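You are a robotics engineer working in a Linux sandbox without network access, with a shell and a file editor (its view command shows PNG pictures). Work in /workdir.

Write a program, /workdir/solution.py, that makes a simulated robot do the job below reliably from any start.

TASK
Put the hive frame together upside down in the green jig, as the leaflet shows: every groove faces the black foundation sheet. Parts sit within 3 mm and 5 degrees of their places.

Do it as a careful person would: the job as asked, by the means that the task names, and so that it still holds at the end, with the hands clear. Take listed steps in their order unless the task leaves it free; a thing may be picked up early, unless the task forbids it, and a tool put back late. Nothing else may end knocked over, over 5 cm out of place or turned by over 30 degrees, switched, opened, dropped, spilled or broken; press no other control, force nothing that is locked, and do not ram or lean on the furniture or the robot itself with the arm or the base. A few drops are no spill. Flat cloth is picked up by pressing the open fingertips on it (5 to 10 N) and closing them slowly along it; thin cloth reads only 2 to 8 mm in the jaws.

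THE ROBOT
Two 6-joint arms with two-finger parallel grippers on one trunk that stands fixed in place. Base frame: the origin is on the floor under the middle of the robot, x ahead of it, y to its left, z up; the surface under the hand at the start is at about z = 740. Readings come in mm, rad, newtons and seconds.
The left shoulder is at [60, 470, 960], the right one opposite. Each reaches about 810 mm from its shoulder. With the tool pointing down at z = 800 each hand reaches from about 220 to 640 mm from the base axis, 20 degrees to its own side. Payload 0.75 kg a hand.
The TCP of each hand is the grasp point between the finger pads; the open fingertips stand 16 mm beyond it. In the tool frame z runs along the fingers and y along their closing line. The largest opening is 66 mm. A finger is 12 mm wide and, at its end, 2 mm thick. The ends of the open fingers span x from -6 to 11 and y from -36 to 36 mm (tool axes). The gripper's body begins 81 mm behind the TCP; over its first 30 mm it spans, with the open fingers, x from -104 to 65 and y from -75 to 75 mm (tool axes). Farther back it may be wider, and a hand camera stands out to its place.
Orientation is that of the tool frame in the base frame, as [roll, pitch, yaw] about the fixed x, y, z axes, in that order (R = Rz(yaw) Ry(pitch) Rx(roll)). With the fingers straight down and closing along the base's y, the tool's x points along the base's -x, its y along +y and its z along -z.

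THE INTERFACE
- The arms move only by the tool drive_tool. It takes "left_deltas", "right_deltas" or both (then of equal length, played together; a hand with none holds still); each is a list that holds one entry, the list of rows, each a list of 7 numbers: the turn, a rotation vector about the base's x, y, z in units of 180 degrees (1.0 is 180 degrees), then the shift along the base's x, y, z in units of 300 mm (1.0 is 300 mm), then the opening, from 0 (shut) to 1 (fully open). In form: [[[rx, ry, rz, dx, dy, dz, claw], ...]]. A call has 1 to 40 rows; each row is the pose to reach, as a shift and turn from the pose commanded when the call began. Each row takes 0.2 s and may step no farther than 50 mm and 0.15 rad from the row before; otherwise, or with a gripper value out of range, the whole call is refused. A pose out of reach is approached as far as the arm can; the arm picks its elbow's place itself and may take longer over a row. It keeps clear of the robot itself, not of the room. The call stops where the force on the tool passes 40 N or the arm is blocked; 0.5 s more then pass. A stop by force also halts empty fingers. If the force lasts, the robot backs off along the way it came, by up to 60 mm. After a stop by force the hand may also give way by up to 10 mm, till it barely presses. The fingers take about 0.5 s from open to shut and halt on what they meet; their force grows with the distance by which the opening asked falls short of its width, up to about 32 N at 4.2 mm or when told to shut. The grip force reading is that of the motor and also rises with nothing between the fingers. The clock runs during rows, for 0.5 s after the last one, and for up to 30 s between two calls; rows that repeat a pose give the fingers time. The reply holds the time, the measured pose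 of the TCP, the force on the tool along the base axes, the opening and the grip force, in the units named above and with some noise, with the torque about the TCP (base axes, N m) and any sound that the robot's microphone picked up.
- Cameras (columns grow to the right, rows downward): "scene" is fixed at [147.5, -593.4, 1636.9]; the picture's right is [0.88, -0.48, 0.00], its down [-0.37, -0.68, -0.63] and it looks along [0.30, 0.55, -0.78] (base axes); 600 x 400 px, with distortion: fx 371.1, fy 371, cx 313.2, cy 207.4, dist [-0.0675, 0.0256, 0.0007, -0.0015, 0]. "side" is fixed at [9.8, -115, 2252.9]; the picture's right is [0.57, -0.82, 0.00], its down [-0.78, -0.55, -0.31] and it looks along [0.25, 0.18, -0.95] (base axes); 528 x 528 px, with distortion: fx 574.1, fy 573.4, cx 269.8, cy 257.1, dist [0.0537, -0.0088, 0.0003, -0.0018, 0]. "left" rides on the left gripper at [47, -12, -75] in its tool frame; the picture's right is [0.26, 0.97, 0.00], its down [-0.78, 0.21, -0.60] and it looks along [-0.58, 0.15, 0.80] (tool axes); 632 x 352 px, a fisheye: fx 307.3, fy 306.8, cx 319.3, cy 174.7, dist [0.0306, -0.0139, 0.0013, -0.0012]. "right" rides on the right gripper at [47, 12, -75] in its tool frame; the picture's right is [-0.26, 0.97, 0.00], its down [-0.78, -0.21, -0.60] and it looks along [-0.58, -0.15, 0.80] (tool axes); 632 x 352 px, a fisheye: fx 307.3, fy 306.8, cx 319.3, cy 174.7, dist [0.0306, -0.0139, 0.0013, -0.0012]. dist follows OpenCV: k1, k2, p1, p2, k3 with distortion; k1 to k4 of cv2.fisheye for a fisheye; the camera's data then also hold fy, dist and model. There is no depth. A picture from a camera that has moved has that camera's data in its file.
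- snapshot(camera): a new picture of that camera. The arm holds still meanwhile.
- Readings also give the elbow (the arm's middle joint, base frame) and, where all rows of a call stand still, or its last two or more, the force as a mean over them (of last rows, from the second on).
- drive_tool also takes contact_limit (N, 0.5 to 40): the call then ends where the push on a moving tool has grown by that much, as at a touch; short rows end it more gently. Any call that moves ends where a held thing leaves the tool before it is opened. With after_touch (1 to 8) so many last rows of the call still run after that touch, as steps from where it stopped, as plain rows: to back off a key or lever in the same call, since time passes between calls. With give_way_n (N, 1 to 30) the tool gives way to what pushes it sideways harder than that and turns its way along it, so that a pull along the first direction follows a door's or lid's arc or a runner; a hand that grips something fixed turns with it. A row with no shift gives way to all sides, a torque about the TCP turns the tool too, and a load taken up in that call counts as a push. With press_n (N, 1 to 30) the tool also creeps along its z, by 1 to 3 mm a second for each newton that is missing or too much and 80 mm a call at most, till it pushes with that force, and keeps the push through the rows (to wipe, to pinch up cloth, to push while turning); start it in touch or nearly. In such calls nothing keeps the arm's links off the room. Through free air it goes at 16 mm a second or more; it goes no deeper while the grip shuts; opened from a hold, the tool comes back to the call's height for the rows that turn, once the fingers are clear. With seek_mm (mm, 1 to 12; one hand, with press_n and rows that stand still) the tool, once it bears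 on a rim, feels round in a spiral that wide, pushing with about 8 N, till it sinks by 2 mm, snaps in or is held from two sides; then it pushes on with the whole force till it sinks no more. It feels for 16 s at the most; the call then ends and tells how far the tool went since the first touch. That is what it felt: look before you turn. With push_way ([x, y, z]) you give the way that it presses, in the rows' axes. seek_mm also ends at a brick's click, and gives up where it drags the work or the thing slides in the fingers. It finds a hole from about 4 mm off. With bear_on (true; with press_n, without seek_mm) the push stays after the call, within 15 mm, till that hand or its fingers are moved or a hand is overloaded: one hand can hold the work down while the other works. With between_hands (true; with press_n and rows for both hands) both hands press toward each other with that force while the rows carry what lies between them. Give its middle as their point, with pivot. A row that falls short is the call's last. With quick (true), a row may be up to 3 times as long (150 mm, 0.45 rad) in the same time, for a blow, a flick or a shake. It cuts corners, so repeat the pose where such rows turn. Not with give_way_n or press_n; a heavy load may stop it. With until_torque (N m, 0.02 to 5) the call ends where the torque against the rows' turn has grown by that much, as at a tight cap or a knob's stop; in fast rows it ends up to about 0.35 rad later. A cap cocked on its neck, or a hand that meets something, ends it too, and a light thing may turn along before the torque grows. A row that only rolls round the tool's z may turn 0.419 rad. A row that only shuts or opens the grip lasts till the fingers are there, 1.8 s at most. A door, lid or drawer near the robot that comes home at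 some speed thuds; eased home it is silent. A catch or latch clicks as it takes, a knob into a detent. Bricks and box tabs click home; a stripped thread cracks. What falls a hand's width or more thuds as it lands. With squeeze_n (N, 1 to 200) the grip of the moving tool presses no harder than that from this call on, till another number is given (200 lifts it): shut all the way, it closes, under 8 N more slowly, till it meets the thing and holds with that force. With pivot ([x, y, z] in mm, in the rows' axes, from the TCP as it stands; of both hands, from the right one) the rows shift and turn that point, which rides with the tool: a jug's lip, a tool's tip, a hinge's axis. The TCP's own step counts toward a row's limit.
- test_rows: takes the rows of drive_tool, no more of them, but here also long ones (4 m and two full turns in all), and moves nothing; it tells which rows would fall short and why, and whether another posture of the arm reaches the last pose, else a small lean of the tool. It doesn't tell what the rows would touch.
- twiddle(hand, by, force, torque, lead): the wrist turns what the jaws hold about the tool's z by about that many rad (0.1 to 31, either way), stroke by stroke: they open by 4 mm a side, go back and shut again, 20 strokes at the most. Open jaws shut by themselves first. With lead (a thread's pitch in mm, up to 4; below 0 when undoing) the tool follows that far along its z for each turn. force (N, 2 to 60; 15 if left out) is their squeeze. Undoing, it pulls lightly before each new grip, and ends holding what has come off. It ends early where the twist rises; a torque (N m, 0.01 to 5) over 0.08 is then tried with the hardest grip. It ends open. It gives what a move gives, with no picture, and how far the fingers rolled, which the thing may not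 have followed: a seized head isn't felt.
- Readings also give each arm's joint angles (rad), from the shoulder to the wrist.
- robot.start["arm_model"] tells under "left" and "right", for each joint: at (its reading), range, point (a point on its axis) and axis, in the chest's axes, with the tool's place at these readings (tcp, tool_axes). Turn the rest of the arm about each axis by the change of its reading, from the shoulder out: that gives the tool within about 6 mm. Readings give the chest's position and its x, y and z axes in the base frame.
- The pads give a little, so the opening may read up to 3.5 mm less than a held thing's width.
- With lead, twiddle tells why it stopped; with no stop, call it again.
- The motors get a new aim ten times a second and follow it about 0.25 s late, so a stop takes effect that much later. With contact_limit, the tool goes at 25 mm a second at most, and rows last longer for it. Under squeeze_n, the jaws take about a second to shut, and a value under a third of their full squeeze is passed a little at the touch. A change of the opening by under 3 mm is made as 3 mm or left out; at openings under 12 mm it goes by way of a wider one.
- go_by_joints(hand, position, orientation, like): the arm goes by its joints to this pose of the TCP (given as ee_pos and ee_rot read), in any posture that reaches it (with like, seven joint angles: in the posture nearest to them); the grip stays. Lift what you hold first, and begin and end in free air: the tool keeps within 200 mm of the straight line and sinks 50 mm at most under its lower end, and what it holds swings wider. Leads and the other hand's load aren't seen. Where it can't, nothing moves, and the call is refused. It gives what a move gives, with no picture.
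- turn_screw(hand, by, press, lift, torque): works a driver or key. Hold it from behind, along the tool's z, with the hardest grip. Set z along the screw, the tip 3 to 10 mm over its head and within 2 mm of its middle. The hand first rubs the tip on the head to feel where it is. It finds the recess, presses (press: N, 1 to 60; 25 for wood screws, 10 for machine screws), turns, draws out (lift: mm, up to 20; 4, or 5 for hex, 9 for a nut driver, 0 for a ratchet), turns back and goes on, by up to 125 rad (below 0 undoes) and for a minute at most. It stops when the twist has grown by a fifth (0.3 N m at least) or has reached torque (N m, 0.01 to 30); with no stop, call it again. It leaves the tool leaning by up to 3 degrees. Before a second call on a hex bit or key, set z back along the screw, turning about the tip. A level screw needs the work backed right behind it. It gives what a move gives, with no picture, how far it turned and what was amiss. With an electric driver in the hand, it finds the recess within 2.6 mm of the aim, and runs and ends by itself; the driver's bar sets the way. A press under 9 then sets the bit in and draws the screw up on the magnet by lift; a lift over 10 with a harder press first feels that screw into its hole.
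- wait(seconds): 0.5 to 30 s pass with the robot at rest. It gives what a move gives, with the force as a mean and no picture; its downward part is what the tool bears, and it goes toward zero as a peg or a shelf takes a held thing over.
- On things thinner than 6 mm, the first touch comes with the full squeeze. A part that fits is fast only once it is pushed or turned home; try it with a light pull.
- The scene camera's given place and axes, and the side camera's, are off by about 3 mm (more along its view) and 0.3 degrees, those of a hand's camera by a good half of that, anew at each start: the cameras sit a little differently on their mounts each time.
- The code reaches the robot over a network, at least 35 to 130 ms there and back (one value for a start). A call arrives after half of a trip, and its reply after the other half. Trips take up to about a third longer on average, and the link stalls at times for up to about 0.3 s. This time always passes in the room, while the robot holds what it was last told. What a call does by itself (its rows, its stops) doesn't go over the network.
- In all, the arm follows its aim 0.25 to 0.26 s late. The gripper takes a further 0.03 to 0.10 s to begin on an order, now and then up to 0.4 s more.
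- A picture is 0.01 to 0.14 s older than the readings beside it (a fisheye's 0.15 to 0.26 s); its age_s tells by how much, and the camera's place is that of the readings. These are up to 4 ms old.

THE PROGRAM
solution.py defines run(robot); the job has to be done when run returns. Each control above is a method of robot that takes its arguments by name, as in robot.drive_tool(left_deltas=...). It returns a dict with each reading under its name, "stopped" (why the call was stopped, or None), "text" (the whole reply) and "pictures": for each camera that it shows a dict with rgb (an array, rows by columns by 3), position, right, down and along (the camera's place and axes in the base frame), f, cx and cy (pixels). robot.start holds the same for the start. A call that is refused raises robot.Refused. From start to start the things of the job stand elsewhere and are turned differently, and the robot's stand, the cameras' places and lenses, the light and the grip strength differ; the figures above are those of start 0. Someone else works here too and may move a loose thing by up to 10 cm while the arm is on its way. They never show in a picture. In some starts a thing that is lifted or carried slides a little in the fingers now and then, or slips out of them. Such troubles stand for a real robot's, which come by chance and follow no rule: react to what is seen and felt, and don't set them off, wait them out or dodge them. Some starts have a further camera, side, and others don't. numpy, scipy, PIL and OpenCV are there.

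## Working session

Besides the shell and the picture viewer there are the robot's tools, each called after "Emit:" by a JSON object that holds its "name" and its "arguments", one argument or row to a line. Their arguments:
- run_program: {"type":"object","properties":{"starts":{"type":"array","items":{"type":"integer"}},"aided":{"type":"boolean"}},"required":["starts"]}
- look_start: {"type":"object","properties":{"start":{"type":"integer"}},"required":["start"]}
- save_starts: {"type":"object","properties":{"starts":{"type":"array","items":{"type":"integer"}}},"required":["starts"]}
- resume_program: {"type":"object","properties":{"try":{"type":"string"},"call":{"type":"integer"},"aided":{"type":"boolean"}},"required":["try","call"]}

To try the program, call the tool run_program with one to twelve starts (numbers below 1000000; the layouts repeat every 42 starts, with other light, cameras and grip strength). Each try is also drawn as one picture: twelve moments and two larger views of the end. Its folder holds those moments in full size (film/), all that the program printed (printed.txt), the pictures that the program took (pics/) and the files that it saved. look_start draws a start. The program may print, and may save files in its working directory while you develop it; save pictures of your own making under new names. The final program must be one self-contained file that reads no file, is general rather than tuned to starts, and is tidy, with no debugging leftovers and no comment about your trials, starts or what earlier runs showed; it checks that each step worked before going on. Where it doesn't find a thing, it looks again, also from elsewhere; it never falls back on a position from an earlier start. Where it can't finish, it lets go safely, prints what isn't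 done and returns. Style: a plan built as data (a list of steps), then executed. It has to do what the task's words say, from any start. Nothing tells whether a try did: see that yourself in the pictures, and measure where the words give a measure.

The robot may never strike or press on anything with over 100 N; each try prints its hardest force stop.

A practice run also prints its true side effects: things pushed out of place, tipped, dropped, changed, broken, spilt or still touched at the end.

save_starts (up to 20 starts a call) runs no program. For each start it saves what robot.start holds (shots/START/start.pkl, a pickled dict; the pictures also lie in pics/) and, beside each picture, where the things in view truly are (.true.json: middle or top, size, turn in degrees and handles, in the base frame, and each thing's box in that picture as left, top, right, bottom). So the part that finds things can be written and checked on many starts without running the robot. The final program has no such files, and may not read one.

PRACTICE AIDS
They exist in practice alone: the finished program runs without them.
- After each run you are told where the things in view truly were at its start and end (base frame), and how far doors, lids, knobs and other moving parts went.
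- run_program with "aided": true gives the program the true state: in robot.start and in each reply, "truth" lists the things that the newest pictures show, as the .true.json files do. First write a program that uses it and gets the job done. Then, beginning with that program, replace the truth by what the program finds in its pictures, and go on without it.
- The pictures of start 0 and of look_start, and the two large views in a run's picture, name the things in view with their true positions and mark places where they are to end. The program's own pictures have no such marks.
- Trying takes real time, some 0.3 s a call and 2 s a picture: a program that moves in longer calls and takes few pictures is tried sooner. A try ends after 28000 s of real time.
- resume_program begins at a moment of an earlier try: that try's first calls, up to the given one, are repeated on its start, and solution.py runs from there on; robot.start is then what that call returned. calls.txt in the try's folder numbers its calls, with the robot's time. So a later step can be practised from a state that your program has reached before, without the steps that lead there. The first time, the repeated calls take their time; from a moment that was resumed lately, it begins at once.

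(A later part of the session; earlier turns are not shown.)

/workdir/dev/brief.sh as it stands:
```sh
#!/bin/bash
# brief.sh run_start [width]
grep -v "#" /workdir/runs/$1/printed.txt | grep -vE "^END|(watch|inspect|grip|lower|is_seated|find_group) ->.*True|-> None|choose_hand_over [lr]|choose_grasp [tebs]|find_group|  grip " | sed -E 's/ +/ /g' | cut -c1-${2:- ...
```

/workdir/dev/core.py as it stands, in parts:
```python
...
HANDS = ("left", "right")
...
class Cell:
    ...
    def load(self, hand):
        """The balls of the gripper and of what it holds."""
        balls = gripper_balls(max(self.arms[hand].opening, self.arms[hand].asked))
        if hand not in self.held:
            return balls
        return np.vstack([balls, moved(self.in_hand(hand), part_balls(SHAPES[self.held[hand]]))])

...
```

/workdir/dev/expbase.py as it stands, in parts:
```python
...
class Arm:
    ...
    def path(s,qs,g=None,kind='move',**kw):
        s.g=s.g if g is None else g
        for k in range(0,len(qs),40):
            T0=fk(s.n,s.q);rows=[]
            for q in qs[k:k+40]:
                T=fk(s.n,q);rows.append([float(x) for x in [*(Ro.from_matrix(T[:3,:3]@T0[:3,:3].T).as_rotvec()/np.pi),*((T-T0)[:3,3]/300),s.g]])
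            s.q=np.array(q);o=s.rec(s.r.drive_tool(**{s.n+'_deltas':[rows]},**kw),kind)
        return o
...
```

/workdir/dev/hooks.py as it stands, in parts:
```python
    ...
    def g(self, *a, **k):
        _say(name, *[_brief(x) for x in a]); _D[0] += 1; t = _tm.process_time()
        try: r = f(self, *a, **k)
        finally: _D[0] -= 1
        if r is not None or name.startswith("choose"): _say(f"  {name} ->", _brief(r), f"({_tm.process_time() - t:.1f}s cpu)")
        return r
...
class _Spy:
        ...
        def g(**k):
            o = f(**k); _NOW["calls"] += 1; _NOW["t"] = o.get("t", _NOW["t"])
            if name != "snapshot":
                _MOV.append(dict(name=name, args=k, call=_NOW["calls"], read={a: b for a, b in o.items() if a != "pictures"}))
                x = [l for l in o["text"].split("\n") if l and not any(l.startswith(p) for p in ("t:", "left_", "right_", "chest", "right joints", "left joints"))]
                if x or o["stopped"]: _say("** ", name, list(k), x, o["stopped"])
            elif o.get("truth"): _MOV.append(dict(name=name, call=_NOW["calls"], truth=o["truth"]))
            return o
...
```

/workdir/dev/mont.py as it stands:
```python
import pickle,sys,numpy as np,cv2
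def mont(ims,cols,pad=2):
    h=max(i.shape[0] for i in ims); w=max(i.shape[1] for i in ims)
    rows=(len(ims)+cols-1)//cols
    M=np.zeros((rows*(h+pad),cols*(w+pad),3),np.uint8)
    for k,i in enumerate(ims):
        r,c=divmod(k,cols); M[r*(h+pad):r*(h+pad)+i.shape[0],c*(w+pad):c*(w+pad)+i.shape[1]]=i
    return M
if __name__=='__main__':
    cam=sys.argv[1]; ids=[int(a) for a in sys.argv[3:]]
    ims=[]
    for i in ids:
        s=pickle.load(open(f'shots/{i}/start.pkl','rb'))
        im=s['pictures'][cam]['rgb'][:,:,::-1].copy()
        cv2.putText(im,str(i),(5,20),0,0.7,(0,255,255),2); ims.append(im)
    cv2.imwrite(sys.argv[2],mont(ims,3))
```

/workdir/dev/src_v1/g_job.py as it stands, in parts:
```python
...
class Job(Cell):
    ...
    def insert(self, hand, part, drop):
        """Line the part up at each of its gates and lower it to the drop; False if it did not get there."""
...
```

View /workdir/view/a.png

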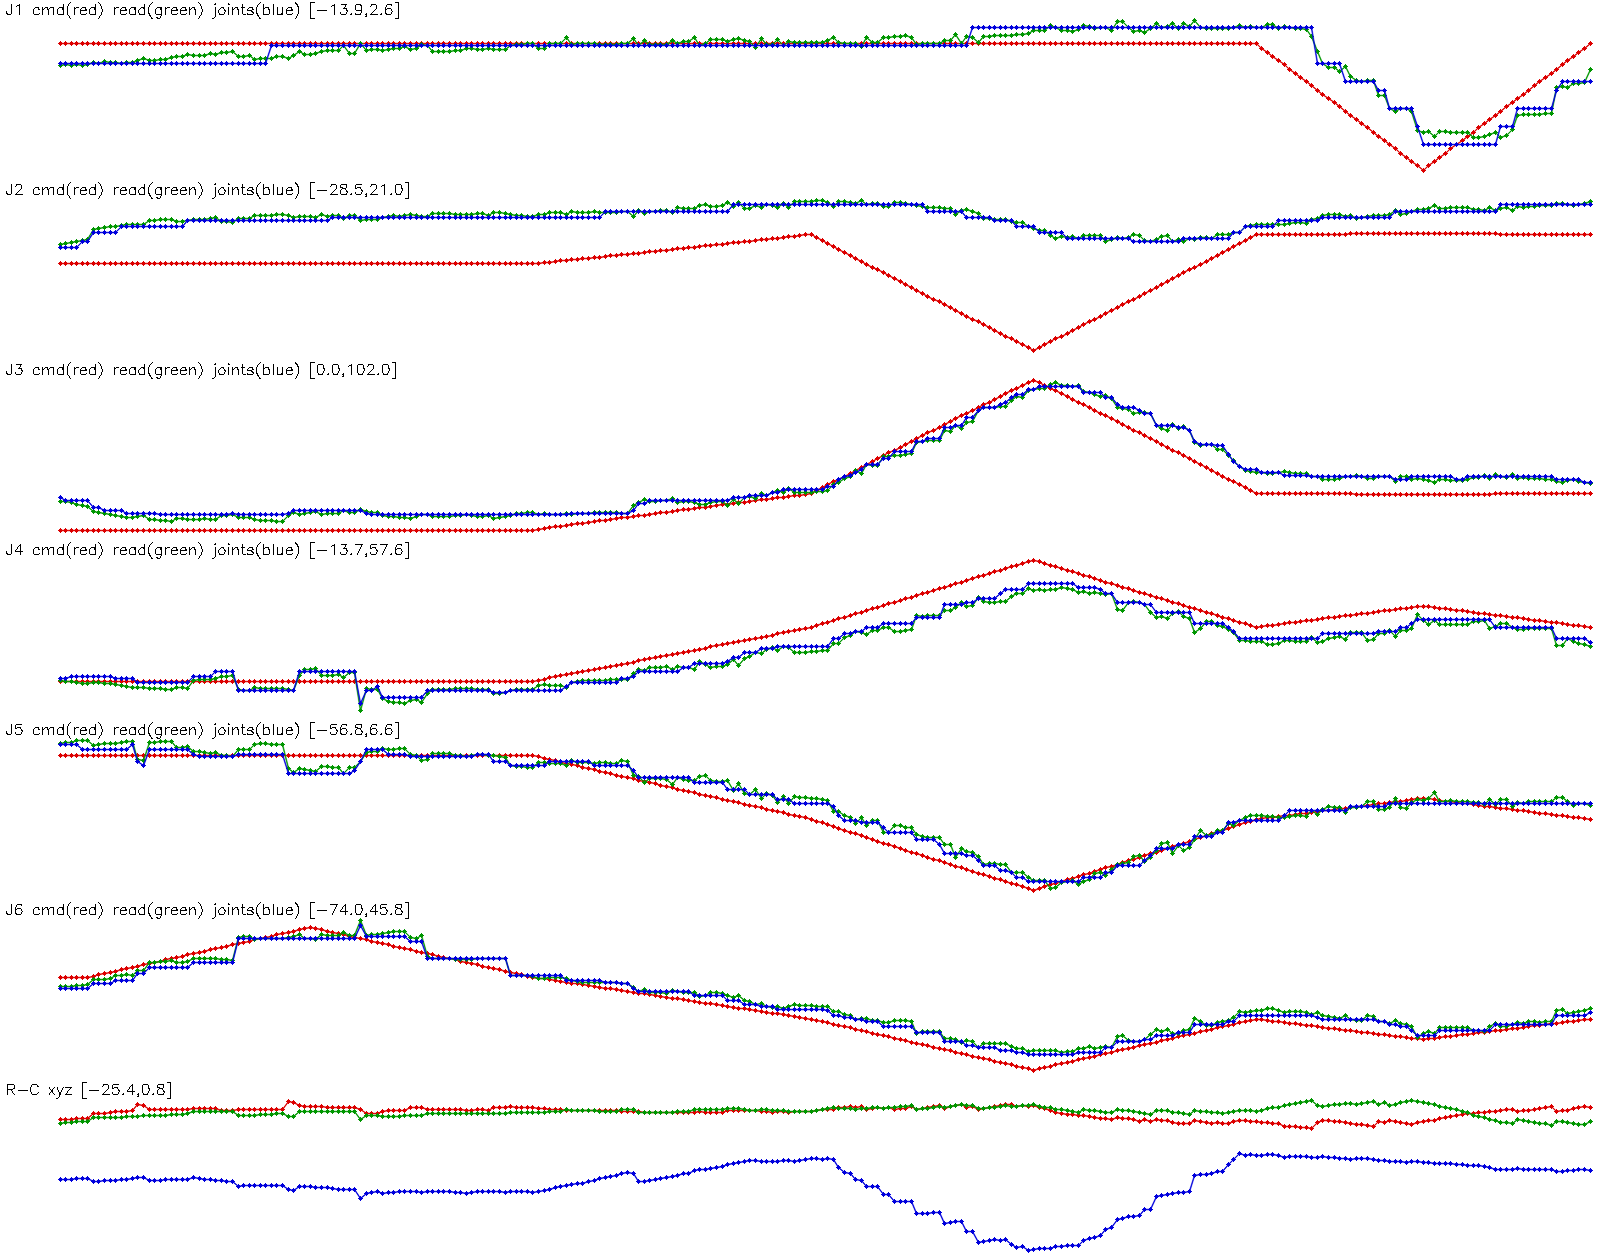

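```bash
cd /workdir; dev/brief.sh 015_start7 300 | sed -n '45,125p'; tail -12 runs/015_start7/printed.txt
```

```text
[ 335.9 c198] stir left
[ 345.0 c201] creep left False 2 calls, off [[8.6, 0.4, 8.1], [8.6, 0.4, 8.7]] (5.7 0.3 10) (8.6 0.4 8)
[ 345.0 c201] stir left
[ 350.5 c202] creep left True 0 calls, off [[0.9, 1.0, 0.1], [0.9, 1.0, 0.1]] 
[ 350.5 c203] watch right end bar A 1.0 2
[ 354.4 c206] let_go left 9.6
[ 358.5 c209] watch right end bar A 0.5 3
[ 373.8 c215] is_seated end bar A
[ 373.8 c215] locate end bar B
[ 373.8 c215] inspect left end bar B
[ 379.7 c218] is_seated end bar B
[ 379.7 c218] is_seated -> False (0.0s cpu)
[ 379.7 c218] choose_grasp -> (left, G(p=[ 2. -0. 107.] z=[-0.8 0. -0.6] x=[-0.6 0. 0.8] w=9.6 c=0.03)) (0.5s cpu)
[ 379.7 c218] close_in left end bar B G(p=[ 2. -0. 107.] z=[-0.8 0. -0.6] x=[-0.6 0. 0.8] w=9.6 c=0.03)
[ 379.7 c218] park right
[ 407.6 c233] creep left True 11 calls, off [[-0.4, -1.3, -1.3]] (-7.2 -34.1 34) (-5.4 -33.9 31) (-5.1 -32.7 28) (-2.2 -29.5 26) (-2.9 -26.5 23) (-3.2 -21.6 16) (-4.2 -18.9 15) (-1.7 -15.9 14) (-1.3 -10.4 8) (-1.6 -4.9 1) (-0.4 -1.3 -1)
[ 411.5 c236] put left end bar B 0
[ 418.3 c238] watch right end bar B 0.45 4
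[ 437.7 c246] line_up left end bar B
[ 446.3 c252] creep left True 6 calls, off [[-0.4, -2.3, -3.4], [-0.4, -2.2, -3.4]] (0.6 1.1 16) (-1.8 0.4 12) (-2.3 0.9 8) (-1.0 0.1 5) (-0.3 -0.9 3) (-0.4 -2.3 -3)
[ 448.2 c255] creep left True 1 calls, off [[-2.5, 1.7, -12.2], [-2.5, 1.8, -11.9]] (-2.5 1.7 -12)
[ 458.0 c262] creep left True 4 calls, off [[-0.7, 0.7, -3.7], [-0.7, 0.8, -3.6]] (-2.2 3.0 6) (-0.7 -0.3 7) (0.3 -1.5 7) (-0.7 0.8 -4)
[ 459.9 c265] creep left True 1 calls, off [[-1.3, 1.7, -2.7], [-1.3, 1.9, -2.6]] (-1.3 1.8 -3)
[ 468.5 c271] creep left True 3 calls, off [[-2.7, 2.4, -8.0], [-2.7, 2.4, -7.7]] (-1.5 1.6 13) (-0.4 0.4 10) (-2.7 2.4 -8)
[ 475.4 c278] creep left True 5 calls, off [[-1.2, 1.2, -7.8], [-1.2, 1.2, -7.7]] (-2.1 0.9 2) (-0.6 1.3 3) (1.9 -1.3 7) (2.3 -3.2 6) (-1.2 1.2 -8)
[ 475.4 c280] lower left end bar B 0.0
[ 479.5 c282] creep left False 2 calls, off [[-0.9, -0.2, 46.0], [-0.9, -0.0, 46.1]] (-1.6 1.0 47) (-0.9 -0.1 46)
[ 479.5 c282] stir left
[ 492.1 c287] creep left False 4 calls, off [[0.6, -1.0, 28.3], [0.6, -0.8, 28.2]] (0.0 -0.8 44) (0.2 -0.9 40) (0.5 -1.0 33) (0.6 -0.9 28)
[ 492.1 c287] stir left
[ 507.2 c294] creep left False 6 calls, off [[2.6, 0.4, 1.9], [2.6, 0.4, 1.7]] (1.3 0.9 23) (2.2 0.5 19) (2.3 1.4 10) (1.9 0.4 5) (2.3 0.2 2) (2.6 0.4 2)
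[ 507.2 c294] stir left
[ 512.8 c296] watch right end bar B 1.0 2
[ 519.2 c298] let_go left 9.6
[ 523.4 c301] watch right end bar B 0.5 3
[ 533.2 c306] is_seated end bar B
[ 533.2 c306] locate sheet
[ 533.2 c306] inspect left sheet
[ 553.0 c312] is_seated sheet
[ 553.0 c312] is_seated -> False (0.0s cpu)
[ 553.0 c312] choose_grasp -> (left, G(p=[-23. -0. 130.] z=[ 0.6 0. -0.8] x=[0.8 0. 0.6] w=3.0 c=0.42)) (3.1s cpu)
[ 553.0 c312] close_in left sheet G(p=[-23. -0. 130.] z=[ 0.6 0. -0.8] x=[0.8 0. 0.6] w=3.0 c=0.42)
[ 578.3 c325] creep left True 10 calls, off [[-0.2, -1.1, -0.1]] (4.8 32.2 37) (5.4 27.6 37) (3.4 27.0 30) (3.1 24.1 28) (3.9 21.0 26) (3.8 18.3 21) (2.2 13.1 15) (1.6 8.3 11) (0.7 4.3 5) (-0.2 -1.1 -0)
[ 582.3 c328] put left sheet 3
[ 587.9 c330] watch right sheet 0.45 4
[ 620.9 c339] line_up left sheet
[ 627.8 c344] creep left True 5 calls, off [[-1.5, -0.5, -1.2], [-1.0, -0.5, -0.1]] (0.5 2.3 20) (0.2 1.3 15) (-0.2 1.2 10) (-2.5 -0.2 4) (-1.3 -0.5 -1)
[ 629.6 c347] creep left True 1 calls, off [[-1.1, -0.9, -0.3], [0.5, -0.9, 2.0]] (-0.3 -0.9 1)
[ 638.3 c355] creep left True 5 calls, off [[-0.3, -0.6, -0.5], [0.3, -0.6, -0.7]] (-0.9 0.6 11) (-1.5 0.2 9) (-0.4 0.0 5) (-0.1 0.3 2) (0.0 -0.6 -1)
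[ 642.4 c360] creep left True 3 calls, off [[-1.5, 0.2, 0.8], [-0.8, 0.2, 1.0]] (-1.0 0.3 5) (-0.4 -0.1 6) (-1.1 0.2 1)
[ 651.1 c368] creep left True 5 calls, off [[-1.1, -0.1, 0.0], [-0.2, -0.1, -0.0]] (-2.0 1.4 9) (-0.7 0.8 8) (-0.7 0.5 8) (-0.4 -0.4 2) (-0.6 -0.1 0)
[ 655.5 c373] creep left True 3 calls, off [[-1.1, -0.3, -0.1], [-0.9, -0.3, -0.2]] (0.6 -0.5 9) (0.2 -0.6 3) (-1.0 -0.3 -0)
[ 655.5 c375] lower left sheet 0.0
[ 680.3 c388] creep left False 13 calls, off [[-6.2, 0.2, 61.7], [-3.2, 0.2, 59.7]] (-0.6 1.0 145) (-0.4 0.5 137) (-1.1 0.6 130) (-1.3 0.2 122) (-1.7 1.0 115) (-2.4 1.6 103) (-3.3 1.2 97) (-3.3 1.8 87) (-3.3 2.2 81) (-4.2 1.9 75) (-4.6 1.9 69) (-4.5 0.4 65) (-4.7 0.2 61)
[ 680.3 c388] stir left
[ 689.4 c391] creep left False 2 calls, off [[-1.3, 0.7, 56.9], [-0.6, 0.7, 56.0]] (-5.2 1.6 58) (-1.0 0.7 56)
[ 689.4 c391] stir left
[ 698.5 c394] creep left False 2 calls, off [[0.8, -1.1, 50.3], [0.8, -1.1, 48.5]] (-3.6 0.7 50) (0.8 -1.1 49)
[ 698.5 c394] stir left
[ 704.0 c396] watch right sheet 1.0 2
[ 715.9 c400] lower -> False (5.0s cpu)
sheet: the sheet did not go in
[ 720.7 c401] put left sheet 0
[ 722.1 c403] watch right sheet 0.45 4
[ 749.1 c411] line_up left sheet
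[ 755.8 c416] creep left True 5 calls, off [[-0.7, 1.0, -0.6], [0.1, 1.0, 0.3]] (-2.5 -1.1 21) (-1.2 -0.3 21) (2.8 1.6 19) (0.3 2.2 1) (-0.3 1.0 -0)
[ 759.9 c421] creep left True 3 calls, off [[-1.2, 0.3, 0.4], [-0.1, 0.3, 0.4]] (-0.3 0.2 7) (-0.1 0.6 4) (-0.7 0.3 0)
[ 768.6 c429] creep left True 5 calls, off [[1.0, 0.9, -0.5], [0.4, 0.9, -0.5]] (-1.8 -0.2 12) (-1.3 0.4 9) (-1.0 0.9 5) (0.5 0.6 2) (0.7 0.9 -0)
[ 777.9 c438] creep left True 7 calls, off [[0.2, -0.1, 1.3], [0.4, -0.1, 0.6]] (-0.1 2.3 1) (-1.1 0.7 2) (-0.2 0.4 2) (-0.2 -1.2 3) (-0.6 -1.6 3) (0.0 -0.0 2) (0.3 -0.1 1)
[ 791.1 c450] creep left True 9 calls, off [[0.5, 0.1, 0.0], [1.8, 0.1, -0.4]] (-0.4 1.5 18) (-0.4 0.8 10) (-1.1 1.3 4) (-1.6 -1.4 1) (-1.5 -1.3 1) (-1.5 -1.0 2) (0.7 0.6 2) (1.1 0.7 3) (1.1 0.1 -0)
[ 793.9 c454] creep left True 2 calls, off [[0.9, 0.6, 0.5], [0.5, 0.6, 0.9]] (0.5 0.5 4) (0.7 0.6 1)
[ 793.9 c456] lower left sheet 0.0
[ 817.1 c468] creep left False 12 calls, off [[-5.4, 0.7, 67.7], [-2.9, 0.7, 66.6]] (-0.4 1.5 139) (-0.7 0.5 132) (-1.6 0.3 124) (-2.2 -0.1 117) (-3.7 0.1 108) (-4.5 0.4 99) (-3.2 2.3 90) (-3.2 2.1 83) (-3.1 1.1 80) (-3.7 0.9 74) (-4.3 1.2 68) (-4.2 0.7 67)
[ 817.1 c468] stir left
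[ 828.0 c472] creep left False 3 calls, off [[-3.8, -0.7, 52.1], [-2.1, -0.7, 51.4]] (-3.3 1.7 63) (-2.2 -0.4 57) (-3.0 -0.7 52)
[ 828.0 c472] stir left
[ 837.1 c475] creep left False 2 calls, off [[-1.1, -1.1, 46.1], [0.5, -1.1, 44.9]] (-2.8 0.5 47) (-0.3 -1.1 46)
[ 837.1 c475] stir left
[ 842.6 c477] watch right sheet 1.0 2
[ 864.9 c482] lower -> False (6.7s cpu)
sheet: the sheet did not go in
Stopped: the sheet is not in its seat. Not done: slide in the sheet; set the bottom bar on top; take the hands away.
END jig [538.5  84.2 773.7] [ 0.   0.  19.8]
END leaflet [752.2 108.6 871.7] [  22.8 -213.6  118.3]
END rest [ 539.1 -258.9  750.1] [-343.1    1.5   -4.5]
END top bar [537.5  85.4 763.9] [1.2 1.  9.9]
END bottom bar [ 565.2 -243.3  768.2] [-327.7  -24.6   13.6]
END rack [520.4 361.3 758.2] [277.2  16.3   4.7]
END end bar A [534.6 182.5 832.8] [98.1  3.4 79. ]
END end bar B [530.5 -14.7 834.4] [-99.    8.8  80.3]
END sheet [ 529.3   83.1 1015.4] [ -1.5   9.8 261.4]
END left [ 0.9   0.28 -0.15 -4.34  1.43 -3.21] [ 0.    0.11 -0.18  0.36  0.61  0.  ]
END right [ 0.04 -0.33  0.13  1.37 -1.03 -1.71] [ 0.    0.11  0.07  0.25 -0.08  0.  ]
```

View /workdir/runs/015_start7/film.png

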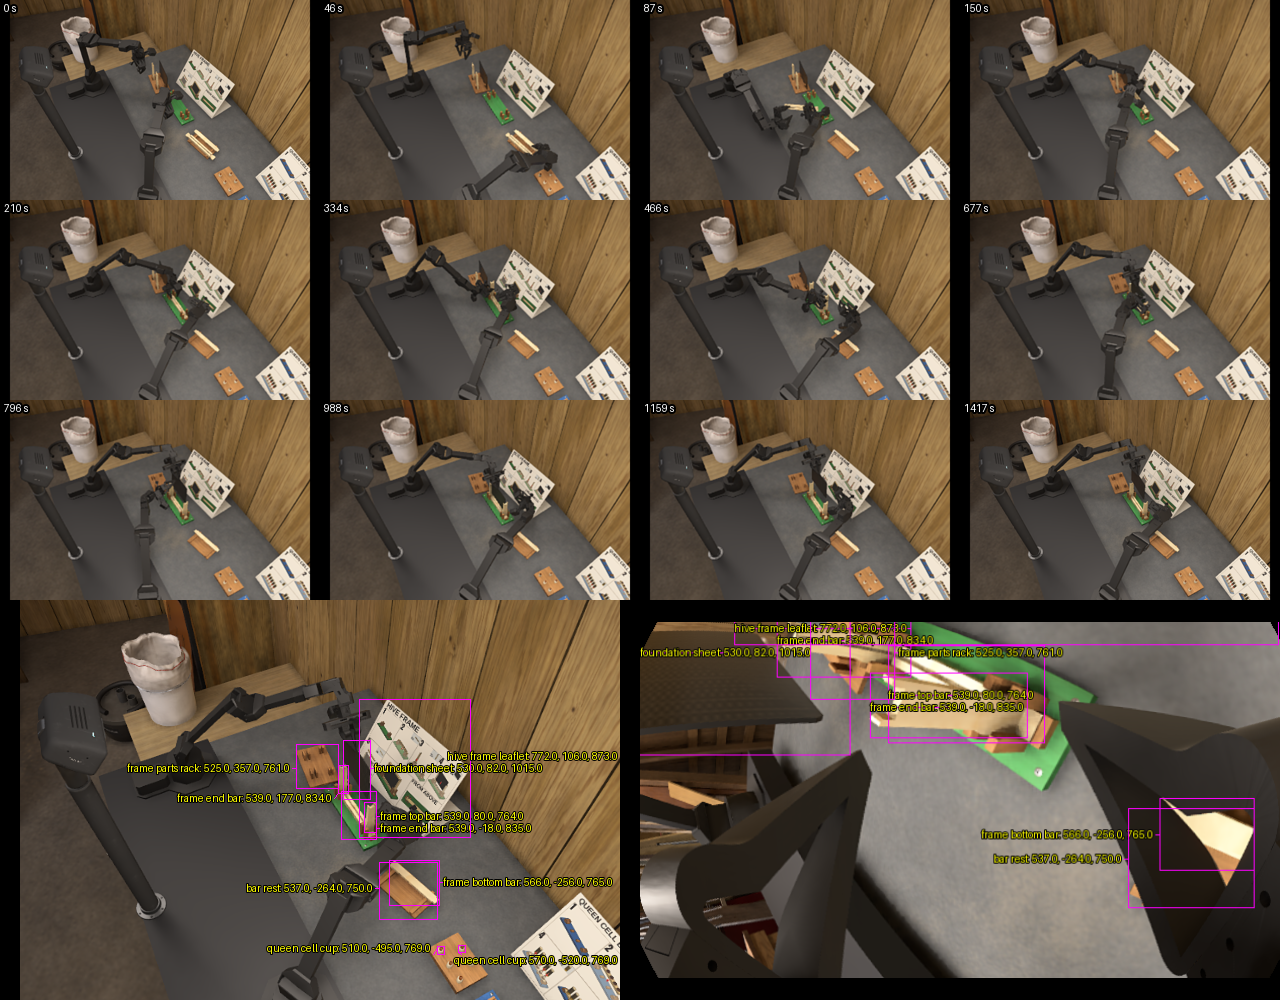

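```bash
cd /workdir; cat dev/ov.py; awk '/watch right end bar B 0.5 3/,/did not go in/' runs/015_start7/printed.txt | sed -E 's/ +/ /g' | cut -c1-170 | grep "#" | head -120
```

```text
"""ov.py run out.png scale cols ids... : pictures with the model (after) drawn in"""
import sys,pickle,glob;sys.path.insert(0,'/workdir/dev')
from core import *
from mont import mont
from servo import rundir
def load(run): return pickle.load(open(rundir(run)+'/log.pkl','rb'))
CL={'jig':(255,0,255),'top bar':(0,255,255),'bottom bar':(255,255,0),'sheet':(0,0,255),'end bar A':(255,128,0),'end bar B':(0,128,255),'rack':(0,255,0),'rest':(0,255,0),'leaflet':(255,0,0)}
def draw(e,sc,poses=None,balls=False,crop=None,flip=True):
    im=cv2.resize(e['data']['rgb'][:,:,::-1].copy(),None,fx=sc,fy=sc,interpolation=cv2.INTER_CUBIC)
    p=Picture(e['data'],e['eye'],e['balls'],e['grey'])
    if poses is None: poses=e.get('after') or {n:v[0] for n,v in e['before'].items()}
    for n,T in poses.items():
        o=outline(p,SHAPES[n],T,[(SHAPES[m],U) for m,U in poses.items() if m!=n])
        for uv in p.lens.project(apply(T,o.points)):
            u,v=((uv+.5)*sc-.5).round().astype(int);im[v:v+(1 if sc<2 else 2),u:u+(1 if sc<2 else 2)]=CL[n]
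    if crop: x0,y0,x1,y1=[int(c*sc) for c in crop];im=im[y0:y1,x0:x1].copy()
    if flip and e['cam'] in HANDS: im=im[::-1,::-1].copy()
    return im
if __name__=='__main__':
    L=load(sys.argv[1]);sc=float(sys.argv[3]);ims=[]
    ids=[]
    for a in sys.argv[5:]:
        if '-' in a: x,y=a.split('-');ids+=[str(i) for i in range(int(x),min(int(y)+1,len(L)))]
        else: ids.append(a)
    for a in ids:
        i=int(a.rstrip('rb'));e=L[i]
        im=draw(e,sc,{} if a.endswith('r') else {n:v[0] for n,v in e['before'].items()} if a.endswith('b') else None)
        cv2.putText(im,f"{a} {e['cam']}",(5,20),0,0.7,(0,255,255),2);ims.append(im)
    cv2.imwrite(sys.argv[2],mont(ims,int(sys.argv[4])))
[ 523.4 c302] #87 right jig: True n306 m0.90 f0.98 s0 moved [-0. 0. 0.] 
[ 523.4 c302] #87 right top bar: True n22 m0.91 f0.98 s0 moved [ 0.1 -0.1 0. ] g53.0
[ 523.4 c302] #87 right end bar B: True n55 m0.86 f1.00 s1 moved [-0.4 0.3 0.5] g13.0
[ 529.2 c304] #88 right jig: True n358 m0.88 f0.99 s0 moved [0.3 0.1 0.1] 
[ 529.2 c304] #88 right top bar: True n52 m0.89 f1.00 s1 moved [-0. -0. 0.] g53.0
[ 529.2 c304] #88 right end bar B: True n63 m0.87 f1.00 s1 moved [ 0.3 -0.1 0.2] g14.0
[ 533.2 c306] #89 right jig: True n293 m0.88 f0.97 s1 moved [0.4 0.2 0.2] 
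[ 533.2 c306] #89 right top bar: True n15 m0.95 f1.00 s0 moved [-0.1 0.1 0. ] g53.0
[ 533.2 c306] #89 right end bar B: True n38 m0.87 f1.00 s0 moved [-0.1 0. -0. ] g15.0
[ 547.0 c310] #90 left jig: True n159 m0.88 f0.97 s0 moved [ 0.1 0.3 -0.1] 
[ 547.0 c310] #90 left end bar A: True n15 m0.68 f1.00 s0 | n14 m0.67 f1.00 s0 | n14 m0.61 f1.00 s0 moved [ 0.1 0.1 -0.1] g30.0
[ 547.0 c310] #90 left sheet: True n147 m0.65 f0.64 s1 | n146 m0.66 f0.64 s0 | n144 m0.72 f0.83 s1 moved [ 3.6 -2. -0.1] 
[ 547.0 c310] #90 left rack: True n272 m0.81 f0.98 s3 moved [-0.6 0.5 1.1] 
[ 553.0 c312] #91 left jig: True n41 m0.91 f0.99 s1 moved [-0.4 0.4 0.1] 
[ 553.0 c312] #91 left sheet: True n144 m0.56 f1.00 s5 | n145 m0.96 f1.00 s5 moved [ 3.2 2.4 -0.6] 
[ 553.0 c312] #91 left rack: True n154 m0.84 f1.00 s1 moved [ 0.2 -0.4 0.1] 
[ 559.5 c314] #92 left jig: True n14 m0.86 f0.93 s0 moved [0.1 0. 0. ] 
[ 559.5 c314] #92 left sheet: True n65 m0.57 f0.66 s2 | n66 m0.56 f0.65 s0 | n81 m0.79 f0.82 s0 moved [ 0.6 -4.9 0.7] 
[ 559.5 c314] #92 left rack: True n241 m0.96 f0.98 s2 moved [0.5 0.3 0.1] 
[ 582.3 c328] #93 left jig: True n67 m0.96 f0.99 s0 moved [ 0.3 -0.1 -0.1] 
[ 582.3 c328] #93 left sheet: None n50 m0.20 f0.26 s0 | n52 m0.12 f0.19 s0 | n55 m0.00 f0.15 s0 moved [0. 0. 0.] 
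[ 582.3 c328] #93 left rack: True n77 m0.96 f0.99 s0 moved [0.6 0.3 0.2] 
[ 587.9 c330] #94 left jig: True n68 m0.83 f0.94 s1 moved [ 0.8 -0.3 0.1] 
[ 587.9 c330] #94 left end bar B: True n33 m0.87 f1.00 s1 moved [0. 0.3 0.2] g16.0
[ 587.9 c330] #94 left sheet: None n52 m0.00 f0.20 s0 | n54 m0.00 f0.20 s0 | n55 m0.07 f0.24 s2 moved [0. 0. 0.] 
[ 594.3 c332] #95 right jig: True n299 m0.87 f0.97 s0 moved [ 0. -0.2 0. ] 
[ 594.3 c332] #95 right top bar: True n96 m0.99 f1.00 s1 moved [-0.1 -0.1 0. ] g53.0
[ 594.3 c332] #95 right end bar A: True n47 m0.95 f1.00 s0 moved [ 0.1 0.4 -0. ] g31.0
[ 594.3 c332] #95 right end bar B: True n28 m0.85 f1.00 s0 moved [ 0. 0.1 -0.1] g16.0
[ 594.3 c332] #95 right sheet: True n186 m0.88 f1.00 s2 moved [-1.7 -3.2 1.3] 
[ 601.6 c334] #96 right jig: True n91 m0.80 f0.97 s0 moved [ 0.1 0.1 -0. ] 
[ 601.6 c334] #96 right top bar: True n24 m0.92 f1.00 s0 moved [-0. 0. -0.] g54.0
[ 601.6 c334] #96 right end bar A: True n83 m0.92 f0.99 s0 moved [0. 0.1 0. ] g32.0
[ 601.6 c334] #96 right end bar B: True n75 m0.93 f1.00 s1 moved [0.3 0.3 0. ] g17.0
[ 601.6 c334] #96 right sheet: True n155 m0.91 f1.00 s2 moved [-1.1 0.6 -0.3] 
[ 609.3 c336] #97 right jig: True n404 m0.87 f0.98 s0 moved [-0.1 -0.3 -0. ] 
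[ 609.3 c336] #97 right top bar: True n112 m1.00 f1.00 s1 moved [ 0. 0. -0.] g55.0
[ 609.3 c336] #97 right end bar A: True n52 m0.98 f1.00 s0 moved [-0. -0.1 -0. ] g32.0
[ 609.3 c336] #97 right end bar B: True n79 m0.96 f1.00 s1 moved [-0. 0.2 -0.2] g18.0
[ 609.3 c336] #97 right sheet: True n132 m0.97 f1.00 s1 moved [ 0.2 -0. -0.4] 
[ 620.9 c339] #98 right jig: True n345 m0.89 f0.95 s1 moved [-0.3 -0.9 -0.2] 
[ 620.9 c339] #98 right top bar: True n63 m0.97 f1.00 s0 moved [-0. -0. -0.] g56.0
[ 620.9 c339] #98 right end bar A: True n43 m0.98 f1.00 s0 moved [0.1 0. 0.2] g32.0
[ 620.9 c339] #98 right end bar B: True n74 m0.95 f1.00 s1 moved [ 0.2 -0.1 0.1] g19.0
[ 620.9 c339] #98 right sheet: True n126 m0.99 f1.00 s0 moved [-0. -0. 0.] 
[ 627.8 c345] #99 left jig: True n81 m0.75 f0.88 s1 moved [ 0.4 -0.2 0.1] 
[ 627.8 c345] #99 left end bar B: True n36 m0.76 f1.00 s0 moved [0.1 0.1 0. ] g20.0
[ 627.8 c345] #99 left sheet: None n48 m0.00 f0.05 s0 | n47 m0.00 f0.04 s0 | n57 m0.00 f0.11 s0 moved [0. 0. 0.] 
[ 627.8 c346] #100 right jig: True n344 m0.89 f0.95 s0 moved [-0. 0. 0.] 
[ 627.8 c346] #100 right top bar: True n63 m0.97 f1.00 s0 moved [ 0. 0. -0.] g57.0
[ 627.8 c346] #100 right end bar A: True n26 m0.96 f1.00 s0 moved [0. 0. 0.1] g32.0
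[ 627.8 c346] #100 right end bar B: True n73 m0.94 f1.00 s1 moved [ 0.1 -0. 0.1] g21.0
[ 627.8 c346] #100 right sheet: True n130 m0.54 f0.97 s1 | n136 m0.99 f0.95 s3 moved [1.2 0.8 5.1] 
[ 629.6 c348] #101 left jig: True n75 m0.81 f0.90 s1 moved [0. 0.1 0. ] 
[ 629.6 c348] #101 left end bar B: True n37 m0.77 f0.99 s0 moved [0. 0. 0.] g21.0
[ 629.6 c348] #101 left sheet: None n49 m0.00 f0.04 s0 | n48 m0.00 f0.04 s0 | n56 m0.13 f0.15 s1 moved [0. 0. 0.] 
[ 629.6 c349] #102 right jig: True n344 m0.88 f0.95 s0 moved [-0. 0. 0.] 
[ 629.6 c349] #102 right top bar: True n64 m0.96 f1.00 s1 moved [-0. 0. -0.] g58.0
[ 629.6 c349] #102 right end bar A: True n22 m0.98 f1.00 s0 moved [0. 0. 0.] g32.0
[ 629.6 c349] #102 right end bar B: True n73 m0.92 f1.00 s0 moved [ 0. -0. 0.] g22.0
[ 629.6 c349] #102 right sheet: True n145 m0.97 f0.89 s0 moved [-0.1 -0. 0.1] 
[ 638.3 c356] #103 left jig: True n67 m0.88 f0.94 s2 moved [ 0.3 -0.8 -0. ] 
[ 638.3 c356] #103 left end bar B: True n35 m0.88 f1.00 s0 moved [-0.1 0.1 0.1] g22.0
[ 638.3 c356] #103 left sheet: None n49 m0.00 f0.05 s0 | n48 m0.00 f0.05 s0 | n58 m0.05 f0.14 s0 moved [0. 0. 0.] 
[ 638.3 c357] #104 right jig: True n344 m0.89 f0.95 s0 moved [-0. -0. 0.] 
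[ 638.3 c357] #104 right top bar: True n64 m0.99 f1.00 s1 moved [ 0. -0. -0.] g59.0
[ 638.3 c357] #104 right end bar A: True n25 m0.96 f1.00 s0 moved [0. 0. 0.1] g32.0
[ 638.3 c357] #104 right end bar B: True n73 m0.94 f1.00 s0 moved [ 0. -0. 0.] g23.0
[ 638.3 c357] #104 right sheet: True n136 m0.99 f0.95 s0 moved [0.1 0.1 0.2] 
[ 642.4 c361] #105 left jig: True n73 m0.76 f0.90 s1 moved [0.1 0.2 0. ] 
[ 642.4 c361] #105 left end bar B: True n36 m0.82 f0.99 s0 moved [0.1 0. 0. ] g24.0
[ 642.4 c361] #105 left sheet: None n49 m0.00 f0.04 s0 | n50 m0.00 f0.04 s0 | n57 m0.03 f0.12 s0 moved [0. 0. 0.] 
[ 642.4 c362] #106 right jig: True n343 m0.87 f0.95 s0 moved [-0. -0. 0.] 
[ 642.4 c362] #106 right top bar: True n64 m0.97 f1.00 s1 moved [-0. -0. -0.] g60.0
[ 642.4 c362] #106 right end bar A: True n20 m0.95 f1.00 s0 moved [ 0. -0. 0.] g32.0
[ 642.4 c362] #106 right end bar B: True n72 m0.94 f1.00 s0 moved [ 0. -0. 0.] g25.0
[ 642.4 c362] #106 right sheet: True n143 m0.96 f0.91 s0 moved [-0.1 -0.1 -0.1] 
[ 651.1 c369] #107 left jig: True n67 m0.86 f0.94 s1 moved [0.5 0. 0.1] 
[ 651.1 c369] #107 left end bar B: True n35 m0.88 f1.00 s0 moved [0. 0.1 0. ] g26.0
[ 651.1 c369] #107 left sheet: None n49 m0.00 f0.04 s0 | n49 m0.00 f0.05 s0 | n58 m0.05 f0.16 s0 moved [0. 0. 0.] 
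[ 651.1 c370] #108 right jig: True n344 m0.86 f0.95 s0 moved [-0.1 -0.1 -0. ] 
[ 651.1 c370] #108 right top bar: True n65 m0.98 f1.00 s1 moved [-0.1 0. -0. ] g61.0
[ 651.1 c370] #108 right end bar A: True n23 m0.90 f1.00 s0 moved [0. 0. 0.] g32.0
[ 651.1 c370] #108 right end bar B: True n72 m0.92 f1.00 s0 moved [ 0. -0. 0.] g27.0
[ 651.1 c370] #108 right sheet: True n136 m0.99 f0.98 s0 moved [ 0. -0. 0.3] 
[ 655.5 c374] #109 left jig: True n73 m0.79 f0.90 s1 moved [ 0.1 -0. 0. ] 
[ 655.5 c374] #109 left end bar B: True n36 m0.84 f0.99 s0 moved [-0. 0. 0.] g27.0
[ 655.5 c374] #109 left sheet: None n49 m0.00 f0.04 s0 | n48 m0.00 f0.04 s0 | n57 m0.14 f0.17 s1 moved [0. 0. 0.] 
[ 655.5 c375] #110 right jig: True n344 m0.88 f0.96 s0 moved [-0.1 -0. 0. ] 
[ 655.5 c375] #110 right top bar: True n65 m0.96 f1.00 s1 moved [-0. 0. -0.] g62.0
[ 655.5 c375] #110 right end bar A: True n16 m0.92 f1.00 s0 moved [ 0. -0. 0.] g32.0
[ 655.5 c375] #110 right end bar B: True n72 m0.93 f1.00 s0 moved [0. 0. 0.] g28.0
[ 655.5 c375] #110 right sheet: True n147 m0.97 f0.89 s1 moved [-0.3 0. -0.2] 
[ 704.0 c396] #111 left jig: True n149 m0.83 f0.91 s2 moved [ 0.6 -0.1 0.1] 
[ 704.0 c396] #111 left top bar: True n44 m0.70 f1.00 s0 | n15 m1.00 f1.00 s0 moved [-0. 0.6 0. ] g62.0
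[ 704.0 c396] #111 left end bar B: True n21 m0.25 f0.91 s0 | n19 m0.59 f0.89 s0 | n75 m0.16 f0.62 s0 moved [ 1.1 -0.4 0.2] g28.0
[ 704.0 c396] #111 left sheet: None n49 m0.00 f0.11 s0 | n52 m0.00 f0.12 s0 | n60 m0.00 f0.10 s0 moved [0. 0. 0.] 
[ 709.1 c398] #112 right jig: True n321 m0.86 f0.96 s0 moved [ 0.1 -0.5 -0.1] 
[ 709.1 c398] #112 right top bar: True n117 m0.97 f1.00 s0 moved [ 0.3 0.1 -0. ] g63.0
[ 709.1 c398] #112 right end bar A: True n30 m1.00 f1.00 s1 moved [-0.7 0.2 -0.4] g32.0
[ 709.1 c398] #112 right end bar B: True n89 m0.84 f1.00 s1 moved [-0.4 -0.2 -0.2] g28.0
[ 709.1 c398] #112 right sheet: True n99 m0.68 f0.82 s0 | n101 m0.52 f0.96 s2 | n101 m0.66 f0.55 s1 moved [-0.2 -0. 0.1] 
[ 715.9 c400] #113 right jig: True n323 m0.82 f0.96 s1 moved [-0.1 -0.2 -0.1] 
[ 715.9 c400] #113 right top bar: True n101 m0.96 f1.00 s1 moved [ 0.2 -0.2 0. ] g64.0
[ 715.9 c400] #113 right end bar A: True n71 m0.93 f1.00 s0 moved [ 0. 0.1 -0. ] g32.0
[ 715.9 c400] #113 right end bar B: True n95 m0.92 f0.98 s0 moved [ 0.2 -0.2 0.2] g29.0
[ 715.9 c400] #113 right sheet: True n107 m0.90 f0.96 s3 moved [ 0.5 -0.2 0.6] 
```

```bash
cd /workdir; python dev/ov.py 15_7 view/a.png 1.3 2 109 110 111 112 113 113r
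```

```text
(no output)
```

View /workdir/view/a.png

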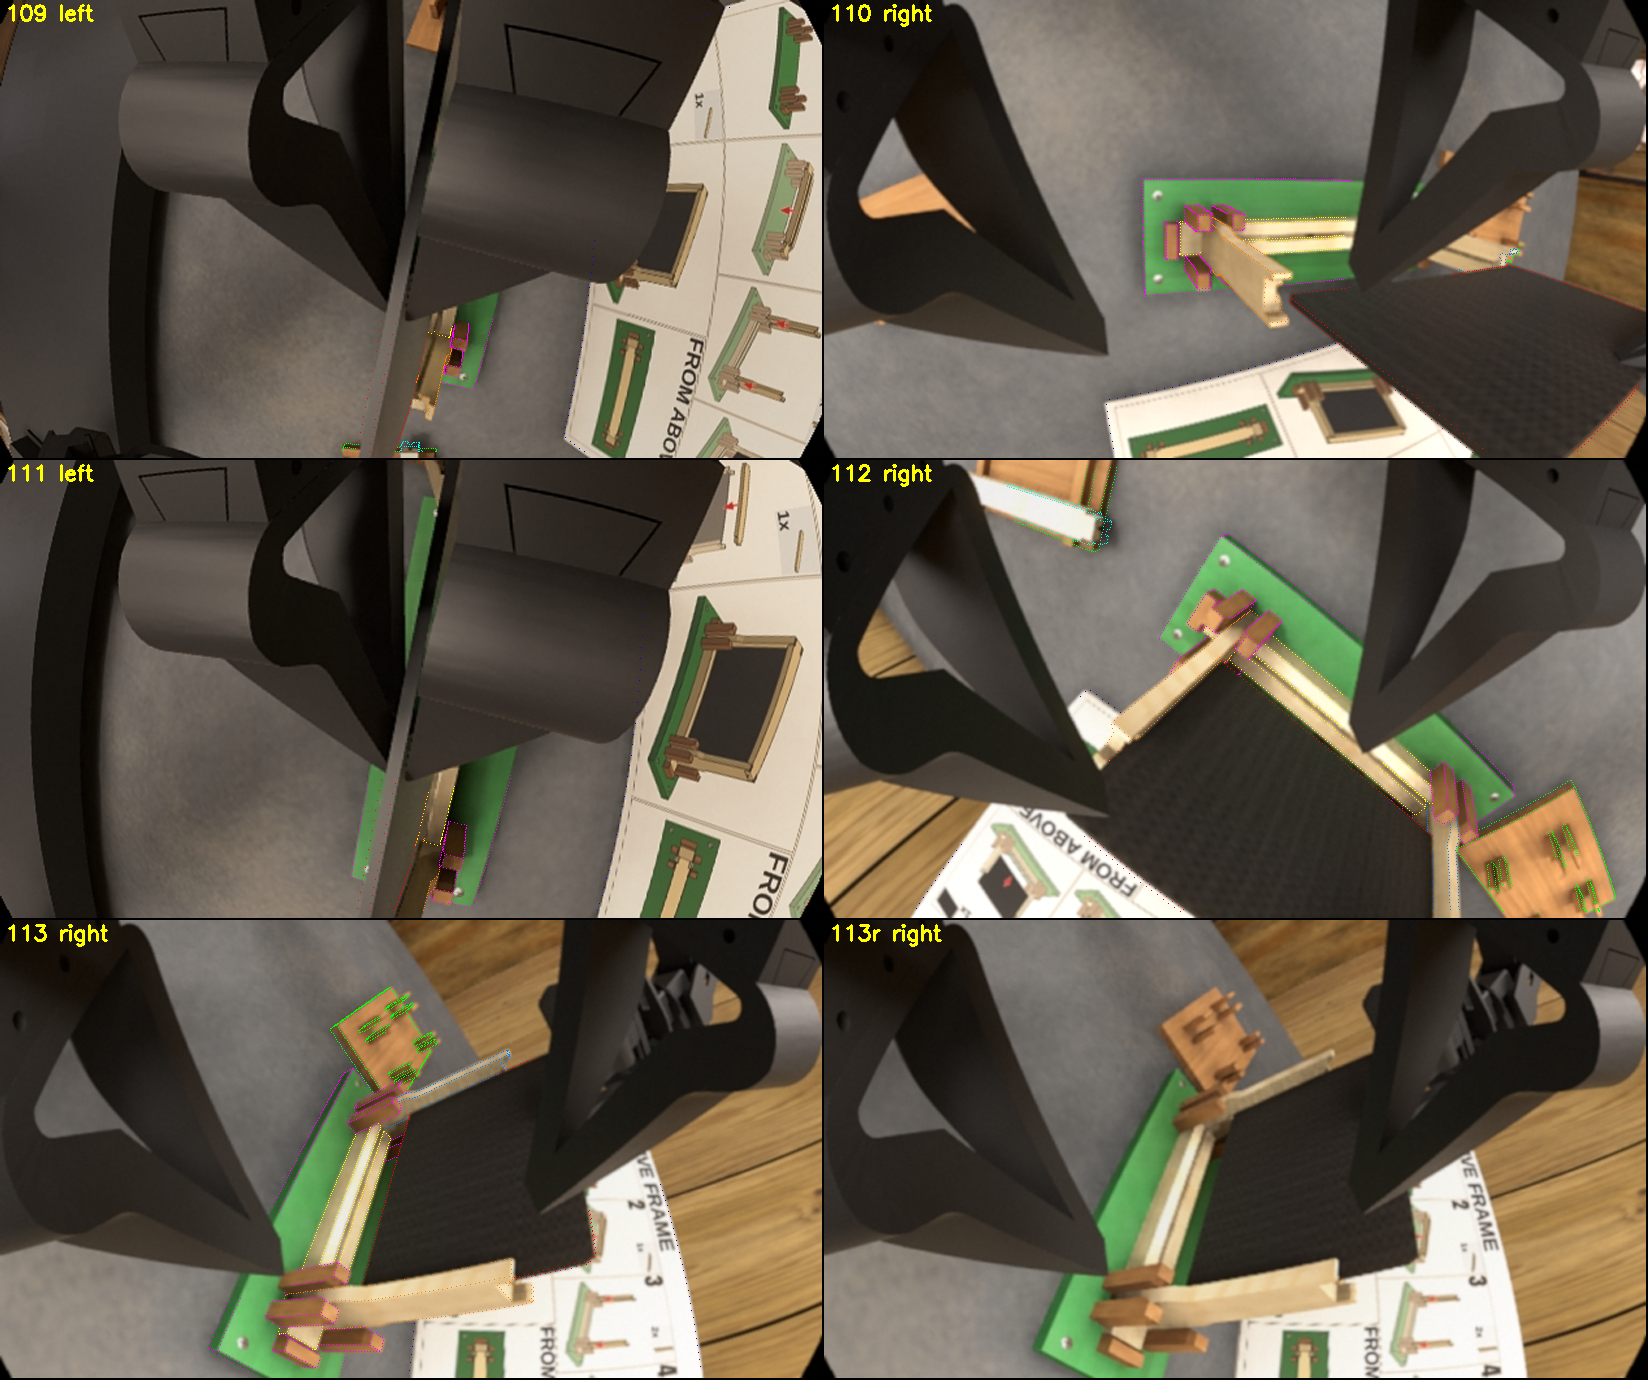

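```bash
cd /workdir; cat > dev/j4.py <<'E'
import sys,pickle;sys.path.insert(0,'/workdir/dev')
from core import *
np.set_printoptions(precision=1,suppress=True,linewidth=220)
rows=pickle.load(open('/workdir/dev/jrows.pkl','rb'))
def fit(rs,j,thr,title):
    rs=[r for r in rs if abs(r['dq'][j])>thr and np.sign(r['dq'][j])==np.sign(r['dc'][j])]
    if len(rs)<8: return
    s=np.array([np.sign(r['dq'][j]) for r in rs]);g=np.array([r['g'][j] for r in rs]);y=np.array([r['lag'][j] for r in rs])*1e3
    A=np.c_[g,-s] if j in(1,2,3,4) else np.c_[-s]
    w=np.ones(len(y))
    for _ in range(8):
        p=np.linalg.lstsq(A*w[:,None],y*w,rcond=None)[0];e=y-A@p;w=1/np.sqrt(1+(e/3)**2)
    print(title,f'J{j+1} n+ {(s>0).sum()} n- {(s<0).sum()} g {g.min():.2f}..{g.max():.2f}','sag,play',p,'mad %.1f'%(1.48*np.median(abs(e))),' +: %.1f -: %.1f'%(np.median(y[s>0]) if (s>0).any() else 0,np.median(y[s<0]) if (s<0).any() else 0))
for j in range(6):
    slow=[r for r in rows if np.abs(r['dc']).max()<.12];fast=[r for r in rows if np.abs(r['dc']).max()>.12]
    for r in fast: r['dq']=r['dlast'];r['dc']=r['dlast']
    fit(slow,j,.004,'slow all ')
    for run in('15_0','15_7'):
        for h in HANDS: fit([r for r in slow if r['run']==run and r['h']==h],j,.004,f'  {run} {h:5s}')
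    fit(fast,j,.006,'fast all ')
E
python dev/j4.py
```

```text
slow all  J1 n+ 85 n- 29 g 0.00..0.00 sag,play [3.] mad 1.1  +: -2.8 -: 3.3
  15_0 left  J1 n+ 16 n- 2 g 0.00..0.00 sag,play [3.4] mad 0.7  +: -3.5 -: 1.7
  15_0 right J1 n+ 39 n- 5 g 0.00..0.00 sag,play [2.8] mad 1.2  +: -2.8 -: 2.3
  15_7 left  J1 n+ 21 n- 22 g 0.00..0.00 sag,play [3.1] mad 1.1  +: -2.4 -: 3.7
  15_7 right J1 n+ 9 n- 0 g 0.00..0.00 sag,play [2.8] mad 0.5  +: -2.6 -: 0.0
fast all  J1 n+ 6 n- 5 g 0.00..0.00 sag,play [1.1] mad 1.7  +: -1.0 -: 0.7
slow all  J2 n+ 190 n- 106 g 1.24..2.09 sag,play [13.1 15.6] mad 3.3  +: 7.2 -: 40.4
  15_0 left  J2 n+ 33 n- 6 g 1.50..1.90 sag,play [11.9 15.3] mad 2.1  +: 5.8 -: 36.2
  15_0 right J2 n+ 74 n- 8 g 1.24..2.02 sag,play [13.5 15.6] mad 2.2  +: 8.6 -: 42.5
  15_7 left  J2 n+ 71 n- 88 g 1.48..2.09 sag,play [13.1 16.1] mad 4.2  +: 7.2 -: 40.6
slow all  J3 n+ 341 n- 93 g 0.60..1.16 sag,play [7.9 6.7] mad 7.9  +: 1.0 -: 14.3
  15_0 left  J3 n+ 16 n- 16 g 0.76..1.08 sag,play [12.3  6.6] mad 3.5  +: 3.9 -: 18.2
  15_0 right J3 n+ 44 n- 33 g 0.60..1.12 sag,play [8.9 5.1] mad 4.7  +: 3.1 -: 12.9
  15_7 left  J3 n+ 271 n- 43 g 0.66..1.15 sag,play [6.  6.3] mad 8.6  +: -0.1 -: 15.3
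  15_7 right J3 n+ 8 n- 0 g 0.70..1.16 sag,play [-7.8 -6.8] mad 3.9  +: 0.0 -: 0.0
slow all  J4 n+ 192 n- 102 g -0.28..0.26 sag,play [20.   2.4] mad 3.7  +: -6.1 -: 3.7
  15_0 left  J4 n+ 6 n- 28 g -0.27..0.20 sag,play [23.2  0.3] mad 4.7  +: -4.3 -: 3.1
  15_0 right J4 n+ 62 n- 12 g -0.28..-0.12 sag,play [15.7  2.7] mad 2.7  +: -6.1 -: -1.0
  15_7 left  J4 n+ 117 n- 58 g -0.22..0.26 sag,play [20.6  2.7] mad 3.5  +: -6.4 -: 6.5
  15_7 right J4 n+ 6 n- 3 g -0.20..0.15 sag,play [21.3  4.1] mad 3.9  +: -7.1 -: 1.7
slow all  J5 n+ 71 n- 423 g -0.25..0.15 sag,play [16.6  3.2] mad 5.0  +: -1.6 -: 3.4
  15_0 left  J5 n+ 8 n- 28 g -0.24..0.15 sag,play [5.9 0.2] mad 4.4  +: -4.3 -: -0.4
  15_0 right J5 n+ 13 n- 80 g -0.25..0.08 sag,play [0.4 1.8] mad 3.6  +: -1.7 -: 1.9
  15_7 left  J5 n+ 46 n- 297 g -0.21..0.12 sag,play [25.1  3.5] mad 5.4  +: -0.6 -: 4.7
  15_7 right J5 n+ 3 n- 9 g -0.16..0.11 sag,play [13.9  4.2] mad 3.2  +: -3.6 -: 2.3
slow all  J6 n+ 142 n- 346 g 0.00..0.00 sag,play [2.9] mad 5.1  +: -1.7 -: 3.3
  15_0 left  J6 n+ 33 n- 12 g 0.00..0.00 sag,play [0.6] mad 6.6  +: -1.5 -: -2.0
  15_0 right J6 n+ 17 n- 86 g 0.00..0.00 sag,play [3.] mad 5.7  +: -1.1 -: 3.0
  15_7 left  J6 n+ 89 n- 242 g 0.00..0.00 sag,play [3.3] mad 4.8  +: -2.2 -: 3.8
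```

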